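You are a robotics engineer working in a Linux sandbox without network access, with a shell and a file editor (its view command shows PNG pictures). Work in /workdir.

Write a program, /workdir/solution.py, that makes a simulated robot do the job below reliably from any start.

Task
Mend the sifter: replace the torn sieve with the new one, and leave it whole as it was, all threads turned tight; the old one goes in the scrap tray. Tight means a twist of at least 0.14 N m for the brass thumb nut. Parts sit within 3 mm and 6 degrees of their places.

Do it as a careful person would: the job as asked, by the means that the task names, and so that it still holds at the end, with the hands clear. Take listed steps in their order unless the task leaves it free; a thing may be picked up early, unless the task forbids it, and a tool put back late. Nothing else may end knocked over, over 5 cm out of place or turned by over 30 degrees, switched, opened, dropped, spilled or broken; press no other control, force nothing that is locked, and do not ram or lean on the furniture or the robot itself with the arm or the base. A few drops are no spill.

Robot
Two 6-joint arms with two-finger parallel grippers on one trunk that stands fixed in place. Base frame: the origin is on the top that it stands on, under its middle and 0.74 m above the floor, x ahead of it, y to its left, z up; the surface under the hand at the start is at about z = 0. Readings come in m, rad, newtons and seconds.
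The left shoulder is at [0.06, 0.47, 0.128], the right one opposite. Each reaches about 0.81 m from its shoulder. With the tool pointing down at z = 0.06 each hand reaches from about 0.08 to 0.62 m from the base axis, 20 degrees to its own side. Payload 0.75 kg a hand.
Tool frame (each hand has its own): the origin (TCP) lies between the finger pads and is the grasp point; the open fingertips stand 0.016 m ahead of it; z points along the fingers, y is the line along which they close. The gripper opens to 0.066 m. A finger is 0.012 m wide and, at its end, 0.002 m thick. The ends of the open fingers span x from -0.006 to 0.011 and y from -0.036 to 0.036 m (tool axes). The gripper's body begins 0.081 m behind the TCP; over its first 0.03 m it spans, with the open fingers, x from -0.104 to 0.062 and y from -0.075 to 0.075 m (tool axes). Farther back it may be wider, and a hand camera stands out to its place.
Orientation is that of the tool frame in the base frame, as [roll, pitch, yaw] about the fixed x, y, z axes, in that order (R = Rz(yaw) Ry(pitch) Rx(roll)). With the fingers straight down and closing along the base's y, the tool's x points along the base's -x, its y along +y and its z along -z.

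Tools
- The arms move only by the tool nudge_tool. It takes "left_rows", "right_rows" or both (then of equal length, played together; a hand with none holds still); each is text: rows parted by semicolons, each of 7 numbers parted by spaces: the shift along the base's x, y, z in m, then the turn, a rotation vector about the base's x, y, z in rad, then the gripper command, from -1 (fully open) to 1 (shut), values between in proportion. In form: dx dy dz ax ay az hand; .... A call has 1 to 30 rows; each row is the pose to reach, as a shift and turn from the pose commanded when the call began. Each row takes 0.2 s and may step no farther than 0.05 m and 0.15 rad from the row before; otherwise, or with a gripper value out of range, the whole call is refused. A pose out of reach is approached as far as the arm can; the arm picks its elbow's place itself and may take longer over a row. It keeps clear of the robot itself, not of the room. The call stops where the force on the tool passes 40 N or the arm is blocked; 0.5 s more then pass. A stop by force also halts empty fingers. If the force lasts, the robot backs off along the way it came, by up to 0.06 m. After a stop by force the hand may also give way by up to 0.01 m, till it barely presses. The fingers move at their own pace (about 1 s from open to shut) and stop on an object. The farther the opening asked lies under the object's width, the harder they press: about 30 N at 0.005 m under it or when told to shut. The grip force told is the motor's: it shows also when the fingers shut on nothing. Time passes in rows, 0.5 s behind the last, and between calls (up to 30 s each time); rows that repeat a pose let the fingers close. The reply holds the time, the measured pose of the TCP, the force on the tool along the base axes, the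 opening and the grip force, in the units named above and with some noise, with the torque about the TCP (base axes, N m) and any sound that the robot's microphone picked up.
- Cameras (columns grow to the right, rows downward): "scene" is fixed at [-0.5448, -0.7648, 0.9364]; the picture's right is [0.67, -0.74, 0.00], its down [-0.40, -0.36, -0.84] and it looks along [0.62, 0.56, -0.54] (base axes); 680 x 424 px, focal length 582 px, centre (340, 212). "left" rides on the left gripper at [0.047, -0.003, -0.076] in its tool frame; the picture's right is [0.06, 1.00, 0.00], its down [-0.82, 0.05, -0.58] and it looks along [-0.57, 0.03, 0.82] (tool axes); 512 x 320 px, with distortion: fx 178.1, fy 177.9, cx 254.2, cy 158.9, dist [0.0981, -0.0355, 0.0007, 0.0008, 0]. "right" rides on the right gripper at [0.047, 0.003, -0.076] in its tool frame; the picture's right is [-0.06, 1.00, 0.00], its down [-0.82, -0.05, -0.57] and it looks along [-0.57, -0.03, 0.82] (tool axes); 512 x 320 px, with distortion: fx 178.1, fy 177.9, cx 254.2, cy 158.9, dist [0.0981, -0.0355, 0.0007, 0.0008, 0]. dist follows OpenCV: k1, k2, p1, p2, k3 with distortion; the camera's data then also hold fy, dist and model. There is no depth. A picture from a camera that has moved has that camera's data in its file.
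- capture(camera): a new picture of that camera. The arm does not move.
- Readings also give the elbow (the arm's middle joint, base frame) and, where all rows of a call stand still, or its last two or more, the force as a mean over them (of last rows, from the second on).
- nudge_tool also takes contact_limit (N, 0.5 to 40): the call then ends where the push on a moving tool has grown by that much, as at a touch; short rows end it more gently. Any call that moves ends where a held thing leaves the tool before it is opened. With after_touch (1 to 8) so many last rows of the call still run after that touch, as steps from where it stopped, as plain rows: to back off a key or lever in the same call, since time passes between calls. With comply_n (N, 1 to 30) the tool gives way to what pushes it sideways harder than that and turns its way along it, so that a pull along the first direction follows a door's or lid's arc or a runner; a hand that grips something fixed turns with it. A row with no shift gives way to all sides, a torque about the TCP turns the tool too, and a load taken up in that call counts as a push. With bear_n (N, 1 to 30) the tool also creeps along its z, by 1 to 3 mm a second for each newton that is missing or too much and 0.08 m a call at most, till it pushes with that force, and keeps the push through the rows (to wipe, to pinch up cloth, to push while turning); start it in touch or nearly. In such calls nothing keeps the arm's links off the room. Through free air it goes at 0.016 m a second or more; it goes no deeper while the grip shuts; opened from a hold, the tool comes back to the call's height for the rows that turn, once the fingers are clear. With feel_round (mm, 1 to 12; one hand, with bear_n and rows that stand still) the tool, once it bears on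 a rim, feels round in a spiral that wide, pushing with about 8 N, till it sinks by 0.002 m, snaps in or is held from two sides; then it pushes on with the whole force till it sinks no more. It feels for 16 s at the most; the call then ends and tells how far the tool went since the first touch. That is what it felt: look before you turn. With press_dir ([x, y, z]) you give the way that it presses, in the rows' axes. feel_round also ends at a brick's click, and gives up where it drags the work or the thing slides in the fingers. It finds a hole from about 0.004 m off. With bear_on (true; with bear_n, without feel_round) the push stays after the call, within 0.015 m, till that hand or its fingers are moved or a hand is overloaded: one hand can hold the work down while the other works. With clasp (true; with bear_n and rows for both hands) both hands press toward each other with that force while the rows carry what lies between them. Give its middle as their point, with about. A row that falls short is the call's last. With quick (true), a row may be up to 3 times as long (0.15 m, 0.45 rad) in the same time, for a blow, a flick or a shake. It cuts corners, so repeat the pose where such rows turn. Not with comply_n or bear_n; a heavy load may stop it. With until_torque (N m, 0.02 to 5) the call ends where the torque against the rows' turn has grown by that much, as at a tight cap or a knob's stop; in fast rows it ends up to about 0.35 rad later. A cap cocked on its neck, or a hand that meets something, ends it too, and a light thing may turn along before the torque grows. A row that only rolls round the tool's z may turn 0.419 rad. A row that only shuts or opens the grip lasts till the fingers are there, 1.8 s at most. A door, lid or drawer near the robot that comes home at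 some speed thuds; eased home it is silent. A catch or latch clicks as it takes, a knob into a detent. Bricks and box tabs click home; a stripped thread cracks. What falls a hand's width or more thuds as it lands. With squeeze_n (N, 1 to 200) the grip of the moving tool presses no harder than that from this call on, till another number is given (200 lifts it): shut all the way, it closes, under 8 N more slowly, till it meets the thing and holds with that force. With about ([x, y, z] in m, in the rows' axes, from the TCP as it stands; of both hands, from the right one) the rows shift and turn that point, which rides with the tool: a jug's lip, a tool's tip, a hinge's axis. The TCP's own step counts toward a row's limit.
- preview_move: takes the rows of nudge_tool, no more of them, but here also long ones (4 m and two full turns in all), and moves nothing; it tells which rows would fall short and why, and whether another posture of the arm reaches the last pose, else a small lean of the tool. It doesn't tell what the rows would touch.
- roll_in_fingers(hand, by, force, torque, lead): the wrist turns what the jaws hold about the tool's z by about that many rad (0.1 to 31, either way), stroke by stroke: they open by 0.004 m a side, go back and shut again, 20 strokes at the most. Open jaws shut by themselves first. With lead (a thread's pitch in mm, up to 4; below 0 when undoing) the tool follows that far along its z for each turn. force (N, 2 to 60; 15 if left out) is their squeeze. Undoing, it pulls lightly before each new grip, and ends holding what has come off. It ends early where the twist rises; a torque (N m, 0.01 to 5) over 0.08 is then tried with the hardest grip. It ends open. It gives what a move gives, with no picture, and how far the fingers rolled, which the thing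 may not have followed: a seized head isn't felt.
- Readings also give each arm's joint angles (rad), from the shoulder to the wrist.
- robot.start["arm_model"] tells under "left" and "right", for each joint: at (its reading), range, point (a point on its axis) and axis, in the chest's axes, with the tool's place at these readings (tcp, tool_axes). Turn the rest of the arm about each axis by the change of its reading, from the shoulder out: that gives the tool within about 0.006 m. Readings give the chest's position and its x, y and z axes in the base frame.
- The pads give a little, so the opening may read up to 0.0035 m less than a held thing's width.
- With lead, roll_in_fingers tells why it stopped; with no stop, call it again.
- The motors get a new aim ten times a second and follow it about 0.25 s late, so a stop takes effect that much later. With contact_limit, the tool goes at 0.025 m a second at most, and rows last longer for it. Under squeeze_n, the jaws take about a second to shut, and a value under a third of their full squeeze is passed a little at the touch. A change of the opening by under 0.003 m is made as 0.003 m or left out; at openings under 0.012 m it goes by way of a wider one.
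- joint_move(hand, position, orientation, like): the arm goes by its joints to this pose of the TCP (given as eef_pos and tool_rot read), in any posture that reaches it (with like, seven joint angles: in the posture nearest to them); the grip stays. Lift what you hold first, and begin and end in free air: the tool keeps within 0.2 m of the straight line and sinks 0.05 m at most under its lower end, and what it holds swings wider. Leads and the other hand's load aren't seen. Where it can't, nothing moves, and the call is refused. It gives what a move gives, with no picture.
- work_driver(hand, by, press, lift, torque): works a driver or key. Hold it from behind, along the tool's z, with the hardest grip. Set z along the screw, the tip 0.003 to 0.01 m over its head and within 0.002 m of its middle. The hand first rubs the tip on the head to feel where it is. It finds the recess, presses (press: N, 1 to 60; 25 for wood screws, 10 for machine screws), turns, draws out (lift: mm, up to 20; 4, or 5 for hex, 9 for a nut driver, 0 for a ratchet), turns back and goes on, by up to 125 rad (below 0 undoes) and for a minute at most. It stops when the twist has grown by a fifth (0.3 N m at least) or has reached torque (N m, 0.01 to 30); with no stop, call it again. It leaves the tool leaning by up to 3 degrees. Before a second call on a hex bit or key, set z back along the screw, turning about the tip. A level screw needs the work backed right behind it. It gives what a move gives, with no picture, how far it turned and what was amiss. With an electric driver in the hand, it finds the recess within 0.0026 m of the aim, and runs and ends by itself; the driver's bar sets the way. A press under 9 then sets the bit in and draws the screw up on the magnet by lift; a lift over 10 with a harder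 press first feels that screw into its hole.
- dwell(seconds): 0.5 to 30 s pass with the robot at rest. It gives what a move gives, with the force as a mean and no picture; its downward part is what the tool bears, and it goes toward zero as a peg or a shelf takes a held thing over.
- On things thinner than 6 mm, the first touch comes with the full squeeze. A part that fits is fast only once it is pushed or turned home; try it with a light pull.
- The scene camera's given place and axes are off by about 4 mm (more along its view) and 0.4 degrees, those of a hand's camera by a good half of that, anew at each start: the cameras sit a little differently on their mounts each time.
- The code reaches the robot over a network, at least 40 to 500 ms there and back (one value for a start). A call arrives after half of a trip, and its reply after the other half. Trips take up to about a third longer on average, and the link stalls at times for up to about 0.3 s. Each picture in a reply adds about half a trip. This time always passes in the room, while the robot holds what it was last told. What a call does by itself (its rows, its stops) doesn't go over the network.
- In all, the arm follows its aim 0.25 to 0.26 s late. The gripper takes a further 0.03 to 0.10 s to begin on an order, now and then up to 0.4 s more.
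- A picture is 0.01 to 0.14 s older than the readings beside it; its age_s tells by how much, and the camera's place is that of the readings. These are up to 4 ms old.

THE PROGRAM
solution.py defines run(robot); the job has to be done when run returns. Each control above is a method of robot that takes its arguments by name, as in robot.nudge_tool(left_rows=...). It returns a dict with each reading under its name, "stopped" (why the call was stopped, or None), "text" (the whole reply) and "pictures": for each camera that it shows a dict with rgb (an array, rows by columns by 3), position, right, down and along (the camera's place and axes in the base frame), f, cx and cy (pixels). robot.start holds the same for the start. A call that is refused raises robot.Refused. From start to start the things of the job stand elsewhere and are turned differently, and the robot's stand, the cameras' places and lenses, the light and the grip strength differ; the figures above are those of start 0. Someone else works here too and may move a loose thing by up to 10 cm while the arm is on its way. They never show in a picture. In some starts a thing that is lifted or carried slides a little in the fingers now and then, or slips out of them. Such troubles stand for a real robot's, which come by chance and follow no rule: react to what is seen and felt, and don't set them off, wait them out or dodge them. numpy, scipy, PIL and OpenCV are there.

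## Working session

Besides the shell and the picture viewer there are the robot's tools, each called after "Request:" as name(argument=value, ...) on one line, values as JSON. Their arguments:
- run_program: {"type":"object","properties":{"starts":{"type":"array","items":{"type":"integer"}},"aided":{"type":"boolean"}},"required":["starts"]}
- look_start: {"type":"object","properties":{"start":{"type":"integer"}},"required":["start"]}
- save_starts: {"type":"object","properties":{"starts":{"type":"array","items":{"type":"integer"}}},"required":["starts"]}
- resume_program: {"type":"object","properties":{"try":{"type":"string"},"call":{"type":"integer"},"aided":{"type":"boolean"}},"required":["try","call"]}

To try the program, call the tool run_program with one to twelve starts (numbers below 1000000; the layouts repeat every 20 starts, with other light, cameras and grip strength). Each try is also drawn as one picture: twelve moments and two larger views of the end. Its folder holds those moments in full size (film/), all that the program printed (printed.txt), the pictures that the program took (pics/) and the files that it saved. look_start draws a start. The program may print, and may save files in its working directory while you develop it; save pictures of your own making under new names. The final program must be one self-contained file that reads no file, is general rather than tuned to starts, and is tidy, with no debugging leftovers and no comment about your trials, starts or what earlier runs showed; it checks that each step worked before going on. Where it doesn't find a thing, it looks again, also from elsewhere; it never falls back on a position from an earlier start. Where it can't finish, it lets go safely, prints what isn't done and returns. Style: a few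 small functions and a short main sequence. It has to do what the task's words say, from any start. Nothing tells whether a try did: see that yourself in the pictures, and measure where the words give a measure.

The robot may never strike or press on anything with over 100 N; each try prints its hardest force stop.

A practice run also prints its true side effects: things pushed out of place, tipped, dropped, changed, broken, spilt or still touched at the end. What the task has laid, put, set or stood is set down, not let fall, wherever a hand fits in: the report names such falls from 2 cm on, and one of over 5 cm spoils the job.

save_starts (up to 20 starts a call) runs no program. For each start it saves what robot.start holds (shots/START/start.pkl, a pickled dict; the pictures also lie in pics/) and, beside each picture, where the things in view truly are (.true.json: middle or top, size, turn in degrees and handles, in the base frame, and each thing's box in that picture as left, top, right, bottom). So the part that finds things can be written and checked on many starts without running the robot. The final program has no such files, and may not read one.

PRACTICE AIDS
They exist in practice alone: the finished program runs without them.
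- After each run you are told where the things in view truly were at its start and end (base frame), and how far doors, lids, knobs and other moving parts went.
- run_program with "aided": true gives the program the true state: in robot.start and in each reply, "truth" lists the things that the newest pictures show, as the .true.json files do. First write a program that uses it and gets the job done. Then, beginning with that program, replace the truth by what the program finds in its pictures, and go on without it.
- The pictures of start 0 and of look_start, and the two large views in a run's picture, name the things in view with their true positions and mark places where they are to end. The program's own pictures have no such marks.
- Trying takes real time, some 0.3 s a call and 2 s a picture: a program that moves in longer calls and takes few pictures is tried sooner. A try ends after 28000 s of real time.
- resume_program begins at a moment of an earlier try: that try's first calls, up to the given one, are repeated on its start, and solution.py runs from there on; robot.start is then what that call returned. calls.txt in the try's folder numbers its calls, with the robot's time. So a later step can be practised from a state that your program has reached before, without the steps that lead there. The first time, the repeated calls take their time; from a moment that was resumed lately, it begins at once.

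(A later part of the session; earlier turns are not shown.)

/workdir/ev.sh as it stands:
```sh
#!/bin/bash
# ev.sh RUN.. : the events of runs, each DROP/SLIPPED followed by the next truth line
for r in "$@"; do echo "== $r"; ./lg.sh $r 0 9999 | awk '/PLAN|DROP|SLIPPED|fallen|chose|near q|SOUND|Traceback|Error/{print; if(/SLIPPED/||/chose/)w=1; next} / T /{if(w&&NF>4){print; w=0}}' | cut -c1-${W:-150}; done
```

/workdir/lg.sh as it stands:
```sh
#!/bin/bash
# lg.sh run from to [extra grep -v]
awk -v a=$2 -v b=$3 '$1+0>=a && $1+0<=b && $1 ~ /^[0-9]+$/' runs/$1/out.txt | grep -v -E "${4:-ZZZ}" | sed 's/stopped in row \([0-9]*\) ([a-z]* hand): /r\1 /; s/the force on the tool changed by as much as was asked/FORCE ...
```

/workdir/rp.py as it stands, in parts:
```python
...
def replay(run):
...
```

Request:
run_program(starts=[0,1,2,3,8,9,10,11,12,13,14,15], aided=true)

```text
start 0: the program ran to its end; ended at 1144 s after 622 calls; force stops 0; side effects: none; picture: runs/024_start0/film.png
truly, at the start (base frame, m): new sieve middle [0.241, 0.305, 0.02], turned 139.0 degrees; yellow sweeper middle [0.315, 0.092, 0.104], turned -90.0 degrees; brass thumb nut middle [0.315, 0.09, 0.132], turned -90.0 degrees; torn sieve middle [0.315, 0.09, 0.084], turned -90.0 degrees; scrap tray top [0.32, -0.13, 0.004], turned -90.0 degrees; sifter stand middle [0.315, 0.09, 0.068], turned -90.0 degrees; filling nozzle middle [0.261, 0.454, 0.025], turned -65.0 degrees; leaflet middle [0.533, 0.085, 0.133], turned -90.0 degrees; black push cap middle [0.375, 0.465, 0.011], turned -90.0 degrees; white piston middle [0.375, 0.55, 0.059], turned -90.0 degrees; pump barrel middle [0.255, 0.55, 0.043], turned -90.0 degrees; gift box left inner wall middle [0.195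, -0.761, 0.001], turned to 0.0 degrees (shut 90.0, open 0.0)
truly, at the end (base frame, m): new sieve middle [0.315, 0.09, 0.084], turned 139.0 degrees; yellow sweeper middle [0.314, 0.091, 0.104], turned -22.0 degrees; brass thumb nut middle [0.315, 0.09, 0.133], turned -174.0 degrees; torn sieve middle [0.323, -0.134, 0.024], turned -90.0 degrees; scrap tray top [0.32, -0.13, 0.004], turned -90.0 degrees; filling nozzle middle [0.261, 0.454, 0.025], turned -65.0 degrees; scrap tray middle [0.32, -0.13, 0.015], turned -90.0 degrees; sifter stand middle [0.315, 0.09, 0.068], turned -90.0 degrees; pump barrel middle [0.255, 0.55, 0.043], turned -90.0 degrees; black push cap middle [0.375, 0.465, 0.011], turned -90.0 degrees; white piston middle [0.375, 0.55, 0.059], turned -90.0 degrees
truly, parts that move: gift box left inner wall turns from 90 (shut) to 0 (open) degrees: 0 at the start, 0 to 0 on the way, 0 at the end
Stopped: row 1 steps farther than a row can; nothing moved
Not done: the thumb nut is not back on the post and tight

start 1: the program ran to its end; ended at 698 s after 438 calls; force stops 0; side effects: none; picture: runs/024_start1/film.png
truly, at the start (base frame, m): new sieve middle [0.295, 0.126, 0.02], turned -94.0 degrees; yellow sweeper middle [0.265, -0.058, 0.104], turned -90.0 degrees; brass thumb nut middle [0.265, -0.06, 0.132], turned -90.0 degrees; torn sieve middle [0.265, -0.06, 0.084], turned -90.0 degrees; scrap tray top [0.27, -0.28, 0.004], turned -90.0 degrees; white piston middle [0.325, 0.4, 0.059], turned -90.0 degrees; leaflet middle [0.554, 0.59, 0.133], turned -90.0 degrees; scrap tray middle [0.27, -0.28, 0.015], turned -90.0 degrees; filler base middle [0.295, 0.59, 0.035], turned -90.0 degrees; pump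 barrel middle [0.205, 0.4, 0.043], turned -90.0 degrees; black push cap middle [0.325, 0.315, 0.011], turned -90.0 degrees; sifter stand middle [0.265, -0.06, 0.068], turned -90.0 degrees; filling nozzle middle [0.211, 0.304, 0.025], turned -65.0 degrees; cream hopper middle [0.315, 0.8, 0.06], turned -90.0 degrees; leaflet middle [0.529, 0.029, 0.133], turned -76.0 degrees
truly, at the end (base frame, m): new sieve middle [0.265, -0.06, 0.084], turned -95.0 degrees; yellow sweeper middle [0.266, -0.058, 0.104], turned -90.0 degrees; brass thumb nut middle [0.265, -0.06, 0.132], turned 20.0 degrees; torn sieve middle [0.27, -0.274, 0.024], turned -91.0 degrees; scrap tray top [0.27, -0.28, 0.004], turned -90.0 degrees; filling nozzle middle [0.211, 0.304, 0.025], turned -65.0 degrees; pump barrel middle [0.205, 0.4, 0.043], turned -90.0 degrees; scrap tray middle [0.27, -0.28, 0.015], turned -90.0 degrees; white piston middle [0.325, 0.4, 0.059], turned -90.0 degrees; black push cap middle [0.325, 0.315, 0.011], turned -90.0 degrees; sifter stand middle [0.265, -0.06, 0.068], turned -90.0 degrees

start 2: the program ran to its end; ended at 1288 s after 937 calls; force stops 0; side effects: none; picture: runs/024_start2/film.png
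truly, at the start (base frame, m): new sieve middle [0.265, 0.253, 0.02], turned 15.0 degrees; yellow sweeper middle [0.315, 0.042, 0.104], turned -90.0 degrees; brass thumb nut middle [0.315, 0.04, 0.132], turned -90.0 degrees; torn sieve middle [0.315, 0.04, 0.084], turned -90.0 degrees; scrap tray top [0.32, -0.18, 0.004], turned -90.0 degrees; sifter stand middle [0.315, 0.04, 0.068], turned -90.0 degrees; scrap tray middle [0.32, -0.18, 0.015], turned -90.0 degrees; filling nozzle middle [0.261, 0.404, 0.025], turned -65.0 degrees; black push cap middle [0.375, 0.415, 0.011], turned -90.0 degrees; pump barrel middle [0.255, 0.5, 0.043], turned -90.0 degrees; white piston middle [0.375, 0.5, 0.059], turned -90.0 degrees; leaflet middle [0.608, -0.05, 0.133], turned -90.0 degrees
truly, at the end (base frame, m): new sieve middle [0.265, 0.253, 0.02], turned 15.0 degrees; yellow sweeper middle [0.093, 0.142, 0.034], turned -90.0 degrees; brass thumb nut middle [0.366, 0.055, 0.081], turned 31.0 degrees; torn sieve middle [0.315, 0.04, 0.084], turned -89.0 degrees; scrap tray top [0.32, -0.18, 0.004], turned -90.0 degrees; filling nozzle middle [0.261, 0.404, 0.025], turned -65.0 degrees; scrap tray middle [0.32, -0.18, 0.015], turned -90.0 degrees; pump barrel middle [0.255, 0.5, 0.043], turned -90.0 degrees; black push cap middle [0.375, 0.415, 0.011], turned -90.0 degrees; white piston middle [0.375, 0.5, 0.059], turned -90.0 degrees; sifter stand middle [0.315, 0.04, 0.068], turned -90.0 degrees
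Stopped: the thumb nut could not be brought to its place
Not done: the thumb nut is not back on the post and tight
Not done: the sweeper is not back on the new sieve
Not done: the torn sieve is not in the scrap tray
Not done: the new sieve is not in the sifter

start 3: the program ran to its end; ended at 719 s after 480 calls; force stops 0; side effects: none; picture: runs/024_start3/film.png
truly, at the start (base frame, m): new sieve middle [0.408, 0.204, 0.02], turned -111.0 degrees; yellow sweeper middle [0.315, -0.008, 0.104], turned -90.0 degrees; brass thumb nut middle [0.315, -0.01, 0.132], turned -90.0 degrees; torn sieve middle [0.315, -0.01, 0.084], turned -90.0 degrees; scrap tray top [0.32, -0.23, 0.004], turned -90.0 degrees; scrap tray middle [0.32, -0.23, 0.015], turned -90.0 degrees; sifter stand middle [0.315, -0.01, 0.068], turned -90.0 degrees; leaflet middle [0.595, -0.142, 0.133], turned -96.0 degrees; filling nozzle middle [0.261, 0.354, 0.025], turned -65.0 degrees; black push cap middle [0.375, 0.365, 0.011], turned -90.0 degrees; pump barrel middle [0.255, 0.45, 0.043], turned -90.0 degrees; white piston middle [0.375, 0.45, 0.059], turned -90.0 degrees
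truly, at the end (base frame, m): new sieve middle [0.315, -0.01, 0.084], turned -155.0 degrees; yellow sweeper middle [0.315, -0.009, 0.104], turned -91.0 degrees; brass thumb nut middle [0.315, -0.01, 0.132], turned 87.0 degrees; torn sieve middle [0.322, -0.233, 0.024], turned -92.0 degrees; scrap tray top [0.32, -0.23, 0.004], turned -90.0 degrees; filling nozzle middle [0.261, 0.354, 0.025], turned -65.0 degrees; pump barrel middle [0.255, 0.45, 0.043], turned -90.0 degrees; scrap tray middle [0.32, -0.23, 0.015], turned -90.0 degrees; black push cap middle [0.375, 0.365, 0.011], turned -90.0 degrees; white piston middle [0.375, 0.45, 0.059], turned -90.0 degrees; sifter stand middle [0.315, -0.01, 0.068], turned -90.0 degrees

start 8: the program ran to its end; ended at 924 s after 529 calls; force stops 0; side effects: none; picture: runs/024_start8/film.png
truly, at the start (base frame, m): new sieve middle [0.264, 0.26, 0.02], turned 126.0 degrees; yellow sweeper middle [0.265, 0.042, 0.104], turned -90.0 degrees; brass thumb nut middle [0.265, 0.04, 0.132], turned -90.0 degrees; torn sieve middle [0.265, 0.04, 0.084], turned -90.0 degrees; scrap tray top [0.27, -0.18, 0.004], turned -90.0 degrees; sifter stand middle [0.265, 0.04, 0.068], turned -90.0 degrees; scrap tray middle [0.27, -0.18, 0.015], turned -90.0 degrees; leaflet middle [0.522, -0.1, 0.133], turned -82.0 degrees; filling nozzle middle [0.211, 0.404, 0.025], turned -65.0 degrees; black push cap middle [0.325, 0.415, 0.011], turned -90.0 degrees; white piston middle [0.325, 0.5, 0.059], turned -90.0 degrees; pump barrel middle [0.205, 0.5, 0.043], turned -90.0 degrees
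truly, at the end (base frame, m): new sieve middle [0.265, 0.04, 0.084], turned 113.0 degrees; yellow sweeper middle [0.265, 0.042, 0.104], turned -91.0 degrees; brass thumb nut middle [0.265, 0.04, 0.132], turned 6.0 degrees; torn sieve middle [0.271, -0.178, 0.024], turned -98.0 degrees; scrap tray top [0.27, -0.18, 0.004], turned -90.0 degrees; filling nozzle middle [0.211, 0.404, 0.025], turned -65.0 degrees; scrap tray middle [0.27, -0.18, 0.015], turned -90.0 degrees; pump barrel middle [0.205, 0.5, 0.043], turned -90.0 degrees; black push cap middle [0.325, 0.415, 0.011], turned -90.0 degrees; white piston middle [0.325, 0.5, 0.059], turned -90.0 degrees; sifter stand middle [0.265, 0.04, 0.068], turned -90.0 degrees; leaflet middle [0.522, -0.1, 0.133], turned -82.0 degrees
solution.py:831: RuntimeWarning: invalid value encountered in arccos
  lean, roundabout = np.arccos(-rot.apply(UP)[2]), (rot * arm.attitude().inv()).magnitude()

start 9: the program ran to its end; ended at 659 s after 472 calls; force stops 0; side effects: none; picture: runs/024_start9/film.png
truly, at the start (base frame, m): new sieve middle [0.229, 0.209, 0.02], turned 139.0 degrees; yellow sweeper middle [0.265, -0.008, 0.104], turned -90.0 degrees; brass thumb nut middle [0.265, -0.01, 0.132], turned -90.0 degrees; torn sieve middle [0.265, -0.01, 0.084], turned -90.0 degrees; scrap tray top [0.27, -0.23, 0.004], turned -90.0 degrees; sifter stand middle [0.265, -0.01, 0.068], turned -90.0 degrees; leaflet middle [0.486, -0.075, 0.133], turned -91.0 degrees; scrap tray middle [0.27, -0.23, 0.015], turned -90.0 degrees; filling nozzle middle [0.211, 0.354, 0.025], turned -65.0 degrees; black push cap middle [0.325, 0.365, 0.011], turned -90.0 degrees; pump barrel middle [0.205, 0.45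, 0.043], turned -90.0 degrees; white piston middle [0.325, 0.45, 0.059], turned -90.0 degrees
truly, at the end (base frame, m): new sieve middle [0.268, -0.012, 0.084], turned 137.0 degrees; yellow sweeper middle [0.268, -0.01, 0.104], turned -95.0 degrees; brass thumb nut middle [0.268, -0.013, 0.132], turned 26.0 degrees; torn sieve middle [0.272, -0.231, 0.024], turned -91.0 degrees; scrap tray top [0.27, -0.23, 0.004], turned -90.0 degrees; filling nozzle middle [0.211, 0.354, 0.025], turned -65.0 degrees; pump barrel middle [0.205, 0.45, 0.043], turned -90.0 degrees; black push cap middle [0.325, 0.365, 0.011], turned -90.0 degrees; scrap tray middle [0.27, -0.23, 0.015], turned -90.0 degrees; white piston middle [0.325, 0.45, 0.059], turned -90.0 degrees; sifter stand middle [0.268, -0.013, 0.068], turned -93.0 degrees; leaflet middle [0.486, -0.075, 0.133], turned -91.0 degrees

start 10: the program ran to its end; ended at 672 s after 473 calls; force stops 0; side effects: none; picture: runs/024_start10/film.png
truly, at the start (base frame, m): new sieve middle [0.286, 0.196, 0.02], turned 112.0 degrees; yellow sweeper middle [0.315, -0.008, 0.104], turned -90.0 degrees; brass thumb nut middle [0.315, -0.01, 0.132], turned -90.0 degrees; torn sieve middle [0.315, -0.01, 0.084], turned -90.0 degrees; scrap tray top [0.32, -0.23, 0.004], turned -90.0 degrees; scrap tray middle [0.32, -0.23, 0.015], turned -90.0 degrees; sifter stand middle [0.315, -0.01, 0.068], turned -90.0 degrees; filling nozzle middle [0.261, 0.354, 0.025], turned -65.0 degrees; leaflet middle [0.609, -0.048, 0.133], turned -96.0 degrees; black push cap middle [0.375, 0.365, 0.011], turned -90.0 degrees; pump barrel middle [0.255, 0.45, 0.043], turned -90.0 degrees; white piston middle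 [0.375, 0.45, 0.059], turned -90.0 degrees
truly, at the end (base frame, m): new sieve middle [0.315, -0.01, 0.084], turned 115.0 degrees; yellow sweeper middle [0.315, -0.008, 0.104], turned -91.0 degrees; brass thumb nut middle [0.315, -0.01, 0.132], turned 76.0 degrees; torn sieve middle [0.321, -0.231, 0.024], turned -90.0 degrees; scrap tray top [0.32, -0.23, 0.004], turned -90.0 degrees; filling nozzle middle [0.261, 0.354, 0.025], turned -65.0 degrees; pump barrel middle [0.255, 0.45, 0.043], turned -90.0 degrees; scrap tray middle [0.32, -0.23, 0.015], turned -90.0 degrees; black push cap middle [0.375, 0.365, 0.011], turned -90.0 degrees; white piston middle [0.375, 0.45, 0.059], turned -90.0 degrees; sifter stand middle [0.315, -0.01, 0.068], turned -90.0 degrees

start 11: the program ran to its end; ended at 1445 s after 668 calls; force stops 1, the hardest at 48 N; side effects: sifter sweeper on the floor; picture: runs/024_start11/film.png
truly, at the start (base frame, m): new sieve middle [0.375, 0.188, 0.02], turned -8.0 degrees; yellow sweeper middle [0.315, -0.008, 0.104], turned -90.0 degrees; brass thumb nut middle [0.315, -0.01, 0.132], turned -90.0 degrees; torn sieve middle [0.315, -0.01, 0.084], turned -90.0 degrees; scrap tray top [0.32, -0.23, 0.004], turned -90.0 degrees; sifter stand middle [0.315, -0.01, 0.068], turned -90.0 degrees; scrap tray middle [0.32, -0.23, 0.015], turned -90.0 degrees; filling nozzle middle [0.261, 0.354, 0.025], turned -65.0 degrees; black push cap middle [0.375, 0.365, 0.011], turned -90.0 degrees; leaflet middle [0.606, -0.018, 0.133], turned -91.0 degrees; pump barrel middle [0.255, 0.45, 0.043], turned -90.0 degrees; white piston middle [0.375, 0.45, 0.059], turned -90.0 degrees
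truly, at the end (base frame, m): new sieve middle [0.375, 0.188, 0.02], turned -8.0 degrees; yellow sweeper middle [-0.371, -0.232, -0.717], turned -87.0 degrees; brass thumb nut middle [0.062, -0.248, 0.007], turned -139.0 degrees; torn sieve middle [0.315, -0.011, 0.084], turned -91.0 degrees; scrap tray top [0.32, -0.23, 0.004], turned -90.0 degrees; filling nozzle middle [0.261, 0.354, 0.025], turned -65.0 degrees; pump barrel middle [0.255, 0.45, 0.043], turned -90.0 degrees; scrap tray middle [0.32, -0.23, 0.015], turned -90.0 degrees; black push cap middle [0.375, 0.365, 0.011], turned -90.0 degrees; white piston middle [0.375, 0.45, 0.059], turned -90.0 degrees; sifter stand middle [0.315, -0.01, 0.068], turned -90.0 degrees; valve holder middle [0.23, 0.64, 0.009], turned -90.0 degrees
solution.py:831: RuntimeWarning: invalid value encountered in arccos
  lean, roundabout = np.arccos(-rot.apply(UP)[2]), (rot * arm.attitude().inv()).magnitude()
Stopped: the sweeper was not found
Not done: the thumb nut is not back on the post and tight
Not done: the sweeper is not back on the new sieve
Not done: the torn sieve is not in the scrap tray
Not done: the new sieve is not in the sifter

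start 12: the program ran to its end; ended at 882 s after 546 calls; force stops 0; side effects: none; picture: runs/024_start12/film.png
truly, at the start (base frame, m): new sieve middle [0.346, 0.169, 0.02], turned -83.0 degrees; yellow sweeper middle [0.315, -0.008, 0.104], turned -90.0 degrees; brass thumb nut middle [0.315, -0.01, 0.132], turned -90.0 degrees; torn sieve middle [0.315, -0.01, 0.084], turned -90.0 degrees; scrap tray top [0.32, -0.23, 0.004], turned -90.0 degrees; sifter stand middle [0.315, -0.01, 0.068], turned -90.0 degrees; scrap tray middle [0.32, -0.23, 0.015], turned -90.0 degrees; leaflet middle [0.572, -0.131, 0.133], turned -80.0 degrees; filling nozzle middle [0.261, 0.354, 0.025], turned -65.0 degrees; black push cap middle [0.375, 0.365, 0.011], turned -90.0 degrees
truly, at the end (base frame, m): new sieve middle [0.315, -0.009, 0.084], turned -82.0 degrees; yellow sweeper middle [0.315, -0.008, 0.104], turned -90.0 degrees; brass thumb nut middle [0.315, -0.01, 0.132], turned 2.0 degrees; torn sieve middle [0.32, -0.226, 0.024], turned -90.0 degrees; scrap tray top [0.32, -0.23, 0.004], turned -90.0 degrees; filling nozzle middle [0.261, 0.354, 0.025], turned -65.0 degrees; pump barrel middle [0.255, 0.45, 0.043], turned -90.0 degrees; scrap tray middle [0.32, -0.23, 0.015], turned -90.0 degrees; black push cap middle [0.375, 0.365, 0.011], turned -90.0 degrees; white piston middle [0.375, 0.45, 0.059], turned -90.0 degrees; sifter stand middle [0.315, -0.01, 0.068], turned -90.0 degrees

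start 13: the program ran to its end; ended at 1252 s after 692 calls; force stops 0; side effects: none; picture: runs/024_start13/film.png
truly, at the start (base frame, m): new sieve middle [0.305, 0.153, 0.02], turned -80.0 degrees; yellow sweeper middle [0.315, -0.058, 0.104], turned -90.0 degrees; brass thumb nut middle [0.315, -0.06, 0.132], turned -90.0 degrees; torn sieve middle [0.315, -0.06, 0.084], turned -90.0 degrees; scrap tray top [0.32, -0.28, 0.004], turned -90.0 degrees; white piston middle [0.375, 0.4, 0.059], turned -90.0 degrees; sifter stand middle [0.315, -0.06, 0.068], turned -90.0 degrees; filler base middle [0.345, 0.59, 0.035], turned -90.0 degrees; pump barrel middle [0.255, 0.4, 0.043], turned -90.0 degrees; scrap tray middle [0.32, -0.28, 0.015], turned -90.0 degrees; leaflet middle [0.604, 0.59, 0.133], turned -90.0 degrees; black push cap middle [0.375, 0.315, 0.011], turned -90.0 degrees; filling nozzle middle [0.261, 0.304, 0.025], turned -65.0 degrees; leaflet middle [0.553, -0.077, 0.133], turned -92.0 degrees; cream hopper middle [0.365, 0.8, 0.06], turned -90.0 degrees
truly, at the end (base frame, m): new sieve middle [0.315, -0.06, 0.084], turned -65.0 degrees; yellow sweeper middle [0.313, -0.062, 0.104], turned 49.0 degrees; brass thumb nut middle [0.315, -0.061, 0.132], turned -70.0 degrees; torn sieve middle [0.317, -0.28, 0.024], turned -89.0 degrees; scrap tray top [0.321, -0.28, 0.004], turned -90.0 degrees; filling nozzle middle [0.261, 0.304, 0.025], turned -65.0 degrees; pump barrel middle [0.255, 0.4, 0.043], turned -90.0 degrees; scrap tray middle [0.321, -0.28, 0.015], turned -90.0 degrees; white piston middle [0.375, 0.4, 0.059], turned -90.0 degrees; black push cap middle [0.375, 0.315, 0.011], turned -90.0 degrees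; sifter stand middle [0.315, -0.06, 0.068], turned -90.0 degrees; filler base middle [0.345, 0.59, 0.035], turned -90.0 degrees
solution.py:831: RuntimeWarning: invalid value encountered in arccos
  lean, roundabout = np.arccos(-rot.apply(UP)[2]), (rot * arm.attitude().inv()).magnitude()
Stopped: the thumb nut does not run down
Not done: the thumb nut is not back on the post and tight

start 14: the program ran to its end; ended at 960 s after 635 calls; force stops 0; side effects: none; picture: runs/024_start14/film.png
truly, at the start (base frame, m): new sieve middle [0.363, 0.126, 0.02], turned 179.0 degrees; yellow sweeper middle [0.315, -0.058, 0.104], turned -90.0 degrees; brass thumb nut middle [0.315, -0.06, 0.132], turned -90.0 degrees; torn sieve middle [0.315, -0.06, 0.084], turned -90.0 degrees; scrap tray top [0.32, -0.28, 0.004], turned -90.0 degrees; pump barrel middle [0.255, 0.4, 0.043], turned -90.0 degrees; white piston middle [0.375, 0.4, 0.059], turned -90.0 degrees; sifter stand middle [0.315, -0.06, 0.068], turned -90.0 degrees; filler base middle [0.345, 0.59, 0.035], turned -90.0 degrees; scrap tray middle [0.32, -0.28, 0.015], turned -90.0 degrees; filling nozzle middle [0.261, 0.304, 0.025], turned -65.0 degrees; valve holder middle [0.23, 0.59, 0.009], turned -90.0 degrees; black push cap middle [0.375, 0.315, 0.011], turned -90.0 degrees; leaflet middle [0.604, 0.59, 0.133], turned -90.0 degrees; cream hopper middle [0.365, 0.8, 0.06], turned -90.0 degrees; leaflet middle [0.598, -0.002, 0.133], turned -93.0 degrees
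truly, at the end (base frame, m): new sieve middle [0.316, -0.061, 0.084], turned 180.0 degrees; yellow sweeper middle [0.316, -0.06, 0.104], turned -90.0 degrees; brass thumb nut middle [0.316, -0.061, 0.132], turned -4.0 degrees; torn sieve middle [0.319, -0.273, 0.024], turned -94.0 degrees; scrap tray top [0.32, -0.28, 0.004], turned -90.0 degrees; filling nozzle middle [0.261, 0.304, 0.025], turned -65.0 degrees; pump barrel middle [0.255, 0.4, 0.043], turned -90.0 degrees; scrap tray middle [0.32, -0.28, 0.015], turned -90.0 degrees; white piston middle [0.375, 0.4, 0.059], turned -90.0 degrees; black push cap middle [0.375, 0.315, 0.011], turned -90.0 degrees; sifter stand middle [0.316, -0.061, 0.068], turned -91.0 degrees
solution.py:831: RuntimeWarning: invalid value encountered in arccos
  lean, roundabout = np.arccos(-rot.apply(UP)[2]), (rot * arm.attitude().inv()).magnitude()

start 15: the program ran to its end; ended at 808 s after 460 calls; force stops 0; side effects: none; picture: runs/024_start15/film.png
truly, at the start (base frame, m): new sieve middle [0.213, 0.149, 0.02], turned -39.0 degrees; yellow sweeper middle [0.265, -0.058, 0.104], turned -90.0 degrees; brass thumb nut middle [0.265, -0.06, 0.132], turned -90.0 degrees; torn sieve middle [0.265, -0.06, 0.084], turned -90.0 degrees; scrap tray top [0.27, -0.28, 0.004], turned -90.0 degrees; white piston middle [0.325, 0.4, 0.059], turned -90.0 degrees; leaflet middle [0.554, 0.59, 0.133], turned -90.0 degrees; scrap tray middle [0.27, -0.28, 0.015], turned -90.0 degrees; sifter stand middle [0.265, -0.06, 0.068], turned -90.0 degrees; filler base middle [0.295, 0.59, 0.035], turned -90.0 degrees; pump barrel middle [0.205, 0.4, 0.043], turned -90.0 degrees; black push cap middle [0.325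, 0.315, 0.011], turned -90.0 degrees; leaflet middle [0.537, -0.179, 0.133], turned -82.0 degrees; filling nozzle middle [0.211, 0.304, 0.025], turned -65.0 degrees; cream hopper middle [0.315, 0.8, 0.06], turned -90.0 degrees
truly, at the end (base frame, m): new sieve middle [0.268, -0.063, 0.084], turned -22.0 degrees; yellow sweeper middle [0.268, -0.061, 0.104], turned -91.0 degrees; brass thumb nut middle [0.268, -0.063, 0.132], turned 14.0 degrees; torn sieve middle [0.267, -0.275, 0.024], turned -94.0 degrees; scrap tray top [0.27, -0.28, 0.004], turned -90.0 degrees; filling nozzle middle [0.211, 0.304, 0.025], turned -65.0 degrees; pump barrel middle [0.205, 0.4, 0.043], turned -90.0 degrees; white piston middle [0.325, 0.4, 0.059], turned -90.0 degrees; scrap tray middle [0.27, -0.28, 0.015], turned -90.0 degrees; black push cap middle [0.325, 0.315, 0.011], turned -90.0 degrees; sifter stand middle [0.268, -0.063, 0.068], turned -93.0 degrees; filler base middle [0.295, 0.59, 0.035], turned -90.0 degrees; leaflet middle [0.537, -0.179, 0.133], turned -82.0 degrees
```

```bash
cd /workdir; W=130 ./ev.sh 024_start0 024_start13 024_start11
```

```text
== 024_start0
 0 0 PLAN {('take_off', 'sweeper'): 0.1114651188959902}
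140 239 DROP sweeper 0.140
141 241 SLIPPED sweeper [203.9 108.9 241.1]
145 247 T new [241, 305, 20] 139.0 0 sweeper [405, 132, 24] -61.0 138 nut [64, 249, 7] 43.0 0 torn [315, 90, 84] -90.0 0
201 369 fallen sweeper q 0.46 [393.09 122.26 11.76] axis [-0.68 -0.24 -0.69]
209 387 fallen sweeper q 0.87 [393.51 122.58 9.76] axis [-0.65 -0.24 -0.73]
210 387 chose 4.52 clear -5.2 [401.53 125.58 24.1 ] z [-0.15 -0.07 -0.99] x [-0.93 -0.32 0.17] of 234
216 411 T new [241, 305, 20] 139.0 0 sweeper [406, 132, 24] -60.0 136 nut [64, 249, 7] 43.0 0 torn [315, 90, 84] -90.0 0
216 411 near q 0.65 [394.08 123. 10.96] axis [-0.65 -0.24 -0.73]
235 436 chose 5.09 clear 8.3 [105.64 160.14 59.36] z [-0.49 -0.65 -0.58] x [-0.29 -0.51 0.81] of 182
244 457 T new [241, 305, 20] 139.0 0 sweeper [94, 163, 24] -19.0 136 nut [64, 249, 7] 43.0 0 torn [315, 90, 84] -90.0 0
302 599 fallen sweeper q 0.90 [88.68 140.09 8.29] axis [-0.33 -0.68 -0.66]
310 616 fallen sweeper q 0.86 [87.13 141.21 11.05] axis [-0.34 -0.66 -0.67]
327 616 chose 2.92 clear -5.8 [84.78 142.51 25.04] z [0.49 0.4 -0.77] x [-0.38 -0.7 -0.61] of 235
333 651 T new [241, 305, 20] 139.0 0 sweeper [94, 163, 24] -19.0 136 nut [64, 249, 7] 43.0 0 torn [315, 90, 84] -90.0 0
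333 651 near q 0.70 [86.52 141.95 11.78] axis [-0.34 -0.66 -0.67]
340 664 chose 2.17 clear 15.3 [99.94 149.91 65.35] z [-0.6 -0.55 -0.58] x [-0.42 -0.4 0.81] of 182
350 686 T new [241, 305, 20] 139.0 0 sweeper [106, 158, 34] -64.0 0 nut [64, 249, 7] 43.0 0 torn [315, 90, 84] -90.0 0
456 877 chose 0.00 clear 2.7 [105.51 146.62 61.69] z [0. 0. -1.] x [-0.42 0.91 -0. ] of 13
461 885 T new [315, 90, 84] 139.0 0 sweeper [105, 159, 34] -65.0 0 nut [64, 249, 7] 43.0 0 torn [323, -134, 24] -90.0 0
505 944 chose 0.00 clear 5.4 [60.87 238.26 23.05] z [0. -0. -1.] x [0. 1. 0.] of 13
512 954 T new [315, 90, 84] 139.0 0 sweeper [315, 92, 104] -90.0 0 nut [65, 249, 7] 43.0 1 torn [323, -134, 24] -90.0 0
== 024_start13
 0 0 PLAN {('put_on', 'new sieve'): 0.08511304170789441}
249 432 DROP new sieve 0.099
250 433 SLIPPED new sieve [305.7 155.2 102.4]
254 438 T new [305, 157, 20] -78.0 0 sweeper [82, -135, 34] -94.0 0 nut [50, -238, 7] 27.0 0 torn [317, -280, 24] -89.0 0
319 536 chose 0.00 clear 4.1 [90.99 -136.31 57.42] z [-0. -0. -1.] x [0.01 -1. 0. ] of 13
323 542 T new [315, -60, 84] -65.0 0 sweeper [83, -134, 34] -93.0 0 nut [50, -238, 7] 27.0 0 torn [317, -280, 24] -89.0 0
365 598 chose 0.00 clear 5.8 [60.46 -237.1 19.67] z [-0. 0. -1.] x [-0. -1. 0.] of 13
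369 603 T new [315, -60, 84] -65.0 0 sweeper [315, -59, 104] -89.0 0 nut [50, -238, 7] 27.0 0 torn [317, -280, 24] -89.0 0
370 606 SLIPPED thumb nut [61.1 -240.6 125.6]
374 611 T new [315, -60, 84] -65.0 0 sweeper [315, -59, 104] -89.0 0 nut [10, -206, 7] 69.0 180 torn [317, -280, 24] -89.0 0
389 633 fallen thumb nut q 0.43 [29.72 -207.03 17.05] axis [0.89 -0.2 0.4 ]
397 646 fallen thumb nut q 0.54 [21. -206.38 -1.14] axis [-0.28 -0.5 -0.82]
398 646 chose 3.99 clear 2.5 [17.51 -206.95 16.68] z [0.61 0.48 -0.63] x [-0.49 -0.39 -0.78] of 256
404 664 T new [315, -60, 84] -65.0 0 sweeper [315, -59, 104] -89.0 0 nut [10, -206, 7] 69.0 180 torn [317, -280, 24] -89.0 0
404 664 near q 0.24 [16.18 -191.4 5.34] axis [-0. -0. -1.]
405 666 SLIPPED thumb nut [-7.1 -210.4 38.8]
411 680 T new [315, -60, 84] -65.0 0 sweeper [315, -59, 104] -89.0 0 nut [10, -206, 7] 69.0 180 torn [317, -280, 24] -89.0 0
421 691 fallen thumb nut q 0.43 [29.44 -206.54 17.04] axis [0.87 -0.16 0.47]
429 704 fallen thumb nut q 0.56 [26.65 -204.13 9.4 ] axis [0.72 0.11 0.69]
430 704 chose 0.77 clear 3.4 [20.99 -205.06 18.03] z [-0.06 -0. -1. ] x [0.99 0.15 -0.06] of 385
436 723 T new [315, -60, 84] -65.0 0 sweeper [315, -59, 104] -89.0 0 nut [10, -206, 7] 69.0 180 torn [317, -280, 24] -89.0 0
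436 723 near q 0.64 [26.38 -207.06 12.28] axis [0.72 0.11 0.69]
442 735 chose 0.49 clear 1.6 [50.5 -237.75 12.8 ] z [0.56 -0.24 -0.8 ] x [0.74 -0.3 0.61] of 104
458 764 chose 0.00 clear 2.0 [62.59 -248.9 15.89] z [-0. -0. -1.] x [0. -1. -0.] of 13
464 772 T new [315, -60, 84] -65.0 0 sweeper [315, -59, 104] -89.0 0 nut [57, -251, 7] 41.0 180 torn [317, -280, 24] -89.0 0
530 896 SLIPPED thumb nut [320.3 -63.5 142.1]
536 908 T new [315, -60, 84] -65.0 0 sweeper [315, -59, 104] -89.0 0 nut [315, -60, 132] 64.0 180 torn [317, -280, 24] -89.0 0
== 024_start11
 0 0 PLAN {('take_off', 'thumb nut'): 0.135593765681362}
125 247 SLIPPED thumb nut [316.3 -4.6 153.2]
131 262 T new [375, 188, 20] -8.0 0 sweeper [315, -8, 104] -88.0 0 nut [367, -16, 75] -104.0 0 torn [315, -10, 84] -90.0 0
202 379 fallen thumb nut q 0.59 [362.83 -9.7 78.77] axis [-0.81 -0.23 0.54]
210 395 fallen thumb nut q 0.63 [366.4 -6.48 73.11] axis [-0.09 0.43 -0.9 ]
211 395 chose 1.01 clear 6.0 [363.02 -9.49 94.85] z [0.56 -0.06 -0.83] x [-0.82 0.09 -0.56] of 403
217 415 T new [375, 188, 20] -8.0 0 sweeper [93, -143, 34] -93.0 0 nut [367, -16, 75] -104.0 0 torn [315, -10, 84] -90.0 0
217 415 near q 0.07 [366.98 -9.3 83.84] axis [0. -0. 1.]
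218 417 SLIPPED thumb nut [345.9 -8. 115. ]
223 426 T new [375, 188, 20] -8.0 0 sweeper [93, -143, 34] -93.0 0 nut [367, -16, 75] -104.0 0 torn [315, -10, 84] -90.0 0
267 499 fallen thumb nut q 0.61 [371.13 -6.15 73.18] axis [0.72 0.52 -0.46]
275 515 fallen thumb nut q 0.64 [369.25 -9.8 72.31] axis [0.43 -0.23 -0.87]
276 515 chose 4.92 clear 3.8 [358.07 -7.99 85.37] z [0.43 0. -0.9 ] x [0.9 0. 0.43] of 256
282 534 T new [375, 188, 20] -8.0 0 sweeper [93, -143, 34] -93.0 0 nut [367, -16, 75] -104.0 0 torn [315, -10, 84] -90.0 0
282 534 near q 0.73 [366.76 -8.77 71.73] axis [0. -0. -1.]
288 548 chose 5.52 clear 5.7 [71.79 -238.37 22.36] z [-0.81 -0.08 -0.58] x [0.58 0.07 -0.81] of 182
297 569 T new [375, 188, 20] -8.0 0 sweeper [93, -143, 34] -93.0 0 nut [67, -239, 13] -85.0 90 torn [315, -11, 84] -91.0 0
377 770 fallen thumb nut q 0.41 [148.75 -103.3 75.23] axis [0.06 0.9 -0.44]
385 786 fallen thumb nut q 0.68 [162.66 -91.36 64.81] axis [-0.35 -0.63 0.69]
387 786 chose 2.75 clear 13.6 [163.8 -74.76 64.1 ] z [0.31 -0.61 -0.73] x [-0.29 -0.79 0.54] of 252
393 805 T new [375, 188, 20] -8.0 0 sweeper [169, -86, 34] -91.0 0 nut [67, -239, 13] -85.0 90 torn [315, -11, 84] -91.0 0
393 805 near q 0.81 [163.04 -77.05 51.36] axis [0.35 0.63 -0.69]
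398 815 SLIPPED thumb nut [158.4 -71.1 62.4]
402 822 T new [375, 188, 20] -8.0 0 sweeper [176, -85, 34] -81.0 0 nut [67, -239, 13] -85.0 90 torn [315, -11, 84] -91.0 0
481 1018 fallen thumb nut q 0.85 [172.41 -83.51 46.56] axis [0.09 0.03 -1. ]
489 1033 fallen thumb nut q 0.85 [171.69 -82.31 57.8 ] axis [-0.16 0.06 0.99]
490 1033 chose 3.89 clear 14.6 [173.45 -89.99 56.45] z [-0.06 0.78 -0.63] x [0.04 -0.63 -0.78] of 256
496 1052 T new [375, 188, 20] -8.0 0 sweeper [176, -85, 34] -81.0 0 nut [67, -239, 13] -85.0 90 torn [315, -11, 84] -91.0 0
496 1052 near q 0.94 [172.51 -80.78 37.07] axis [0. -0. -1.]
502 1065 chose 5.23 clear 6.2 [74.55 -239.34 18.88] z [-0.61 -0. -0.8 ] x [-0.8 0. 0.61] of 182
504 1073 SLIPPED thumb nut [69.5 -238.1 85.1]
505 1075 SOUND heard: thud
509 1083 T new [375, 188, 20] -8.0 0 sweeper [-371, -232, -717] -87.0 166 nut [67, -240, 13] -86.0 90 torn [315, -11, 84] -91.0 0
567 1212 fallen thumb nut q 0.90 [68.53 -236.75 -3.03] axis [0.99 0.13 -0.07]
575 1226 fallen thumb nut q 0.69 [70.55 -228.63 8.31] axis [0.99 0.1 -0.03]
576 1226 chose 1.15 clear 3.0 [70.93 -227.41 20.81] z [-0.63 -0.15 -0.76] x [0.77 0.01 -0.64] of 240
582 1247 T new [375, 188, 20] -8.0 0 sweeper [-371, -232, -717] -87.0 166 nut [67, -240, 13] -86.0 90 torn [315, -11, 84] -91.0 0
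582 1247 near q 0.59 [71.76 -235.83 7.65] axis [0.99 0.1 -0.03]
588 1260 chose 1.01 clear 3.2 [49.24 -236.59 15.79] z [0.56 -0.23 -0.8 ] x [0.74 -0.3 0.61] of 130
598 1281 T new [375, 188, 20] -8.0 0 sweeper [-371, -232, -717] -87.0 166 nut [62, -248, 7] -139.0 0 torn [315, -11, 84] -91.0 0
640 1377 fallen sweeper q 0.00 [66.31 -295.78 30.65] axis [0. 0.99 0.16]
648 1393 fallen sweeper q 0.00 [17.46 12.49 132.63] axis [0.58 -0.59 -0.57]
656 1412 fallen sweeper q 0.00 [58.48 -100.85 107.94] axis [0.38 -0.54 -0.75]
664 1430 fallen sweeper q 0.00 [189.39 -149.17 61.94] axis [-0.06 0.99 -0.1 ]
```

```bash
cd /workdir && W=130 ./ev.sh 024_start2 | head -30; for s in 1 3 8 9 10 12 14 15; do grep -h -E "PLAN|DROP|SLIPPED|collar|leaning" runs/024_start$s/out.txt | cut -c1-90 | sed "s/^/$s: /"; done
```

```text
== 024_start2
 0 0 PLAN {('take_off', 'thumb nut'): 0.06694399012619717}
123 217 DROP thumb nut 0.082
124 220 SLIPPED thumb nut [226.1 108.8 198.3]
128 225 T new [265, 253, 20] 15.0 0 sweeper [315, 42, 104] -85.0 0 nut [366, 51, 81] 24.0 90 torn [315, 40, 84] -90.0 0
211 358 fallen thumb nut q 0.80 [369.16 40.27 78.84] axis [0.44 -0.9 0.06]
219 372 fallen thumb nut q 0.77 [368.5 40.34 79.32] axis [0.46 -0.89 0.05]
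253 372 chose 1.73 clear -3.8 [370.25 42.96 90.42] z [-0.22 -0.09 -0.97] x [-0.45 0.89 0.02] of 250
257 397 T new [265, 253, 20] 15.0 0 sweeper [93, 142, 34] -90.0 0 nut [366, 51, 81] 24.0 90 torn [315, 40, 84] -90.0 0
257 397 near q 0.84 [368.52 40.37 79.09] axis [0.46 -0.89 0.05]
266 415 SLIPPED thumb nut [375.2 46.7 89. ]
271 422 T new [265, 253, 20] 15.0 0 sweeper [93, 142, 34] -90.0 0 nut [366, 52, 81] 26.0 90 torn [315, 40, 84] -90.0 0
319 499 fallen thumb nut q 0.80 [369.8 42.31 79.77] axis [0.48 -0.88 0.06]
327 513 fallen thumb nut q 0.77 [369.25 41.6 78.76] axis [0.48 -0.87 0.07]
371 513 chose 1.72 clear -3.6 [370.6 44.24 89.91] z [-0.19 -0.1 -0.98] x [-0.47 0.88 0. ] of 239
375 540 T new [265, 253, 20] 15.0 0 sweeper [93, 142, 34] -90.0 0 nut [366, 52, 81] 26.0 90 torn [315, 40, 84] -90.0 0
375 540 near q 0.83 [369.25 41.6 78.76] axis [0.48 -0.87 0.07]
380 553 SLIPPED thumb nut [374.4 47. 90. ]
385 560 T new [265, 253, 20] 15.0 0 sweeper [93, 142, 34] -90.0 0 nut [366, 53, 81] 28.0 90 torn [315, 40, 84] -89.0 0
433 638 fallen thumb nut q 0.79 [370. 43.06 80.05] axis [0.5 -0.87 0.07]
441 651 fallen thumb nut q 0.74 [369.42 42.44 79.2 ] axis [0.51 -0.86 0.06]
483 651 chose 1.74 clear -3.9 [370.96 45.24 90.3 ] z [-0.21 -0.11 -0.97] x [-0.49 0.87 0.01] of 246
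487 678 T new [265, 253, 20] 15.0 0 sweeper [93, 142, 34] -90.0 0 nut [366, 53, 81] 28.0 90 torn [315, 40, 84] -89.0 0
487 678 near q 0.81 [369.3 42.44 79.24] axis [0.51 -0.86 0.06]
496 696 SLIPPED thumb nut [375.1 47.7 87.8]
501 703 T new [265, 253, 20] 15.0 0 sweeper [93, 142, 34] -90.0 0 nut [366, 53, 81] 29.0 90 torn [315, 40, 84] -89.0 0
554 793 fallen thumb nut q 0.80 [370.25 43.19 80.26] axis [0.52 -0.85 0.06]
562 807 fallen thumb nut q 0.75 [369.89 42.74 80.04] axis [0.52 -0.85 0.08]
593 807 chose 1.71 clear -2.5 [370.79 45.36 91.25] z [-0.16 -0.1 -0.98] x [-0.51 0.86 -0.01] of 249
597 830 T new [265, 253, 20] 15.0 0 sweeper [93, 142, 34] -90.0 0 nut [366, 53, 81] 29.0 90 torn [315, 40, 84] -89.0 0
1:   0     0 PLAN {('put_on', 'new sieve'): 0.11011280533908824}
1: 227   378 DROP new sieve 0.115
1: 228   380 SLIPPED new sieve [ 299.1  129.5  184.9]
3:   0     0 PLAN {('put_on', 'new sieve'): 0.3995285049651525}
3: 234   359 DROP new sieve 0.413
3: 235   361 SLIPPED new sieve [236.3  -8.3 208.5]
3: 258   401   leaning new sieve q 0.97 [ 179.27   22.7    46.62] [-1.8  -7.48  0.14]
3: 262   412   leaning new sieve q 0.98 [ 178.73   21.3    46.91] [-1.82 -7.39  0.14]
8:   0     0 PLAN {('take_off', 'thumb nut'): 0.13170081706981204}
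8: 126   223 DROP thumb nut 0.144
8: 127   225 SLIPPED thumb nut [ 140.7  161.1  206.6]
8: 245   428   collar 0.000
8: 324   581 SLIPPED new sieve [ 275.5  207.2  121.9]
8: 417   721   collar 0.000
9:   0     0 PLAN {('scrap', 'torn sieve'): 0.13893511554015123}
9: 198   286 DROP torn sieve 0.153
9: 199   288 SLIPPED torn sieve [ 266.4 -118.3  219. ]
10:   0     0 PLAN {('put_on', 'thumb nut'): 0.08959514453911319}
10: 333   468 DROP thumb nut 0.092
10: 334   470 SLIPPED thumb nut [  60.  -240.7  154.9]
10: 343   484   collar 0.006
12:   0     0 PLAN {('take_off', 'thumb nut'): 0.06595041155612642}
12: 147   248 DROP thumb nut 0.083
12: 148   250 SLIPPED thumb nut [227.9 -86.5 198.1]
12: 205   332 SLIPPED sweeper [  88.9 -141.8  144.2]
12: 270   453   collar 0.000
12: 437   703   collar 0.000
14:   0     0 PLAN {('put_on', 'sweeper'): 0.24043330009732117}
14: 117   205 SLIPPED thumb nut [ 222.6 -128.8  199. ]
14: 173   279 SLIPPED sweeper [317.5 -62.2 169. ]
14: 241   369 SLIPPED thumb nut [ 284.2 -105.8   97.2]
14: 337   517   collar 0.000
14: 460   707 DROP sweeper 0.263
14: 461   710 SLIPPED sweeper [260.2 -83.  238.3]
14: 511   776   collar 0.004
15:   0     0 PLAN {('scrap', 'torn sieve'): 0.13757765146491682}
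15: 184   340 DROP torn sieve 0.146
15: 185   343 SLIPPED torn sieve [ 273.1 -173.   217. ]
```

```bash
cd /workdir && W=150 ./lg.sh 024_start0 512 700 "trimmed|measure sifter|glimpse" | cut -c1-150 | tail -75
```

```text
512 954 T new [315, 90, 84] 139.0 0 sweeper [315, 92, 104] -90.0 0 nut [65, 249, 7] 43.0 1 torn [323, -134, 24] -90.0 0
512 954 held thumb nut q 0.85 [0.49 0.32 6.24] [-3.17 0.18 -0. ] w 0.0271
514 958 T new [315, 90, 84] 139.0 0 sweeper [315, 92, 104] -90.0 0 nut [62, 244, 186] 42.0 1 torn [323, -134, 24] -90.0 0
514 958 held thumb nut q 0.96 [-0.18 0.29 6.45] [-5.24 0.26 0.57] w 0.0271
516 961 T new [315, 90, 84] 139.0 0 sweeper [315, 92, 104] -90.0 0 nut [312, 88, 173] 41.0 4 torn [323, -134, 24] -90.0 0
516 961 held thumb nut q 0.94 [0.48 0.35 6.68] [0.51 1.18 -0.58] w 0.0271
519 964 T new [315, 90, 84] 139.0 0 sweeper [315, 92, 104] -90.0 0 nut [315, 92, 168] 42.0 3 torn [323, -134, 24] -90.0 0
519 964 held thumb nut q 0.95 [0.42 0.16 6.54] [0.06 -0.3 0.3 ] w 0.0271
526 973 T new [315, 90, 84] 139.0 0 sweeper [315, 92, 104] -90.0 0 nut [315, 91, 149] 42.0 2 torn [323, -134, 24] -90.0 0
526 973 held thumb nut q 0.89 [0.42 0.28 6.73] [-0.86 -0.24 0.14] w 0.0271
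526 973 lowered 8 [0.35 0.22 -2.72] [1.3, -0.2, 0.0]
527 973 T new [315, 90, 84] 139.0 0 sweeper [315, 92, 104] -90.0 0 nut [315, 91, 149] 42.0 2 torn [323, -134, 24] -90.0 0
527 973 held thumb nut q 0.89 [0.46 0.28 6.69] [-0.86 -0.17 0.14] w 0.0271
529 976 T new [315, 90, 84] 139.0 0 sweeper [315, 92, 104] -90.0 0 nut [315, 90, 139] 41.0 1 torn [323, -134, 24] -90.0 0
529 976 held thumb nut q 0.91 [0.42 0.24 6.61] [-1.72 -0.18 -0.09] w 0.0271
529 976 lowered 8 [0.01 -0.58 -0.98] [-0.9, -2.4, 1.4]
533 981 T new [315, 90, 84] 139.0 0 sweeper [315, 92, 104] -90.0 0 nut [315, 90, 138] 41.0 0 torn [323, -134, 24] -90.0 0
533 981 level left [315.11 86.3 105.73] [0.16 1.7 0. ]
534 981 T new [315, 90, 84] 139.0 0 sweeper [315, 92, 104] -90.0 0 nut [315, 90, 138] 41.0 0 torn [323, -134, 24] -90.0 0
534 981 on post? thumb nut q 0.79 s 0.50 [-0.33 -0.17 5.61] 0.0
538 989 wobble [-72.42 106.87 5.59] -3.2
539 989 T new [315, 90, 84] 139.0 0 sweeper [315, 92, 104] -90.0 0 nut [315, 90, 138] 42.0 0 torn [323, -134, 24] -90.0 0
539 989 on post? thumb nut q 0.79 s 0.50 [-0.33 0.1 6.21] -0.0
547 1004 screw 0 False False wound 2.56 w 0.0264 [0.03, 0.03, 0.09] [1.4, -3.5, 3.9]
549 1008 wobble [-150.31 -3.37 -2.9 ] -5.2
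550 1008 T new [315, 90, 84] 139.0 0 sweeper [315, 92, 104] -90.0 0 nut [315, 90, 137] 89.0 0 torn [323, -134, 24] -90.0 0
550 1008 on post? thumb nut q 0.76 s 0.48 [-0.35 0.15 5.17] -0.0
557 1023 screw 1 False False wound 2.66 w 0.0253 [-0.08, 0.01, 0.1] [4.5, -6.2, 3.1]
559 1029 wobble [-59.46 -104.63 -0.44] -5.3
560 1029 T new [315, 90, 84] 139.0 0 sweeper [315, 92, 104] -90.0 0 nut [315, 90, 136] 175.0 0 torn [323, -134, 24] -90.0 0
560 1029 on post? thumb nut q 0.75 s 0.50 [-0.24 -0.17 4.6 ] 0.0
566 1041 screw 2 False False wound 2.66 w 0.0258 [-0.02, -0.02, 0.08] [-2.4, 1.6, 0.0]
568 1046 wobble [60.4 -125.88 1.47] -5.3
569 1046 T new [315, 90, 84] 139.0 0 sweeper [315, 92, 104] -90.0 0 nut [315, 90, 135] -138.0 0 torn [323, -134, 24] -90.0 0
569 1046 on post? thumb nut q 0.77 s 0.50 [-0.12 -0.21 3.84] -0.0
578 1062 stopped: r12 the held thing left the tool (meas) [314.3 90.9 162.8] [0.7, -0.8, -0.6]
578 1062 screw 3 False False wound 2.08 w 0.0000 [0.08, -0.01, 0.02] [0.7, -0.8, -0.6]
580 1068 wobble [177.78 -49.48 24.98] -4.7
581 1068 T new [315, 90, 84] 139.0 0 sweeper [315, 92, 104] -90.0 0 nut [315, 90, 135] -16.0 0 torn [323, -134, 24] -90.0 0
581 1068 on post? thumb nut q 0.85 s 0.50 [-0.02 -0.07 3.25] 0.0
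588 1082 screw 4 False False wound 2.50 w 0.0262 [0.15, -0.11, 0.04] [-2.1, 3.7, -0.5]
590 1087 wobble [147.38 126.11 9.71] -5.1
591 1087 T new [315, 90, 84] 139.0 0 sweeper [314, 91, 104] -22.0 1 nut [315, 90, 134] 69.0 0 torn [323, -134, 24] -90.0 0
591 1087 on post? thumb nut q 0.94 s 0.50 [-0.05 0.51 2.3 ] -0.0
597 1098 stopped: r5 the held thing left the tool (meas) [308.2 83.2 159.1] [-0.5, 0.0, -0.3]
597 1098 screw 5 False False wound -1.13 w 0.0000 [-0.01, 0.04, -0.02] [-0.5, 0.0, -0.3]
599 1101 wobble [232.47 -22.2 32.33] -1.5
600 1101 T new [315, 90, 84] 139.0 0 sweeper [314, 91, 104] -22.0 0 nut [315, 90, 134] -12.0 0 torn [323, -134, 24] -90.0 0
600 1101 on post? thumb nut q 0.75 s 0.47 [-0.48 -0.08 2.88] -0.0
607 1115 stopped: r8 the held thing left the tool (meas) [302.1 71.8 158.6] [0.9, -2.5, 2.8]
607 1115 screw 6 False False wound 0.18 w 0.0000 [0.07, 0.0, -0.01] [0.9, -2.5, 2.8]
609 1119 wobble [250. 126.79 152.77] -2.8
610 1119 T new [315, 90, 84] 139.0 0 sweeper [314, 91, 104] -22.0 0 nut [315, 90, 133] -174.0 0 torn [323, -134, 24] -90.0 0
610 1119 on post? thumb nut q 0.72 s 0.50 [-0.21 0.96 1.62] 0.0
```

```bash
cd /workdir && cat crop.py; grep -h -E "collar" runs/024_start13/out.txt runs/024_start11/out.txt runs/024_start2/out.txt; for d in runs/02[034]_*; do grep wobble $d/out.txt | awk '{a=$NF; if(NR==1)f=a; if(p!="" && $1-p>60) s=a; p=$1} END{printf "%s/%s ", f, s}'; done; echo; (for s in 2 11 13 8 12 14 0; do python3 -c "import rp; rp.replay('024_start$s')" & done; wait) 2>&1 | tail -3
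```

```text
# crop.py cols half RUN:call:word.. : crops round a thing
import pickle,sys,cv2,numpy as np,mont
ims=[]; C={}; h=int(sys.argv[2])
for a in sys.argv[3:]:
    run,i,w=a.split(':')
    if run not in C: C[run]=pickle.load(open(f'/workdir/runs/{run}/rec.pkl','rb'))[1]
    r=C[run][int(i)-1][2]; p=list(r['pictures'].values())[0]; t=[t for t in r['truth'] if w in t['name']][0]
    import main; x,y=np.clip(main.View(p,np.array(p['position']),np.array([p['right'],p['down'],p['along']]).T).project(np.array(t['centre'])),0,[511,319]).astype(int)
    im=np.pad((255*(np.asarray(p['rgb'])[...,::-1]/255)**.8).astype(np.uint8),((h,h),(h,h),(0,0)))[y:y+2*h,x:x+2*h]
    im=cv2.resize(im,(360,360),interpolation=cv2.INTER_CUBIC); cv2.putText(im,a[4:]+' t%s'%t['tilt'],(2,352),0,0.5,(0,255,0),1); ims.append(im)
mont.montage(ims,int(sys.argv[1]),'/workdir/tmp/a.png')
380   622   collar 0.105
412   680   collar 0.175
457   764   collar 0.041
603  1292   collar 0.000
3.1/-2.1 3.1/-2.1 3.1/-2.1 3.1/ 2.0/-3.2 3.1/-2.1 2.1/ 3.1/-2.1 2.1/-3.1 3.1/-2.1 3.0/-2.2 3.2/-2.0 2.0/-3.2 3.1/ 2.1/-3.1 3.1/ 2.1/-3.1 3.1/-2.1 3.0/-2.2 3.2/ 2.0/-3.2 3.1/-2.1 3.1/-2.1 3.1/ 3.1/-2.1 3.1/-2.1 3.2/-2.0 3.1/-2.1 2.1/ 3.1/-2.1 2.1/-3.1 3.0/-2.2 
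/workdir/runs/024_start14/solution.py:831: RuntimeWarning: invalid value encountered in arccos
  lean, roundabout = np.arccos(-rot.apply(UP)[2]), (rot * arm.attitude().inv()).magnitude()
replay ended AssertionError((619, 'capture', 'nudge_tool'))
```

```bash
cd /workdir && python3 crop.py 5 45 024_start13:380:nut 024_start13:412:nut 024_start13:457:nut 024_start13:397:nut 024_start13:404:nut 024_start2:213:nut 024_start2:215:nut 024_start2:217:nut 024_start2:219:nut 024_start2:257:nut 024_start11:204:nut 024_start11:206:nut 024_start11:208:nut 024_start11:210:nut 024_start11:217:nut 024_start11:569:nut 024_start11:571:nut 024_start11:573:nut 024_start11:575:nut 024_start11:582:nut
```

```text
Traceback (most recent call last):
  File "/workdir/crop.py", line 7, in <module>
    r=C[run][int(i)-1][2]; p=list(r['pictures'].values())[0]; t=[t for t in r['truth'] if w in t['name']][0]
                                                                ~~~~~~~~~~~~~~~~~~~~~~~~~~~~~~~~~~~~~~~~~^^^
IndexError: list index out of range
```

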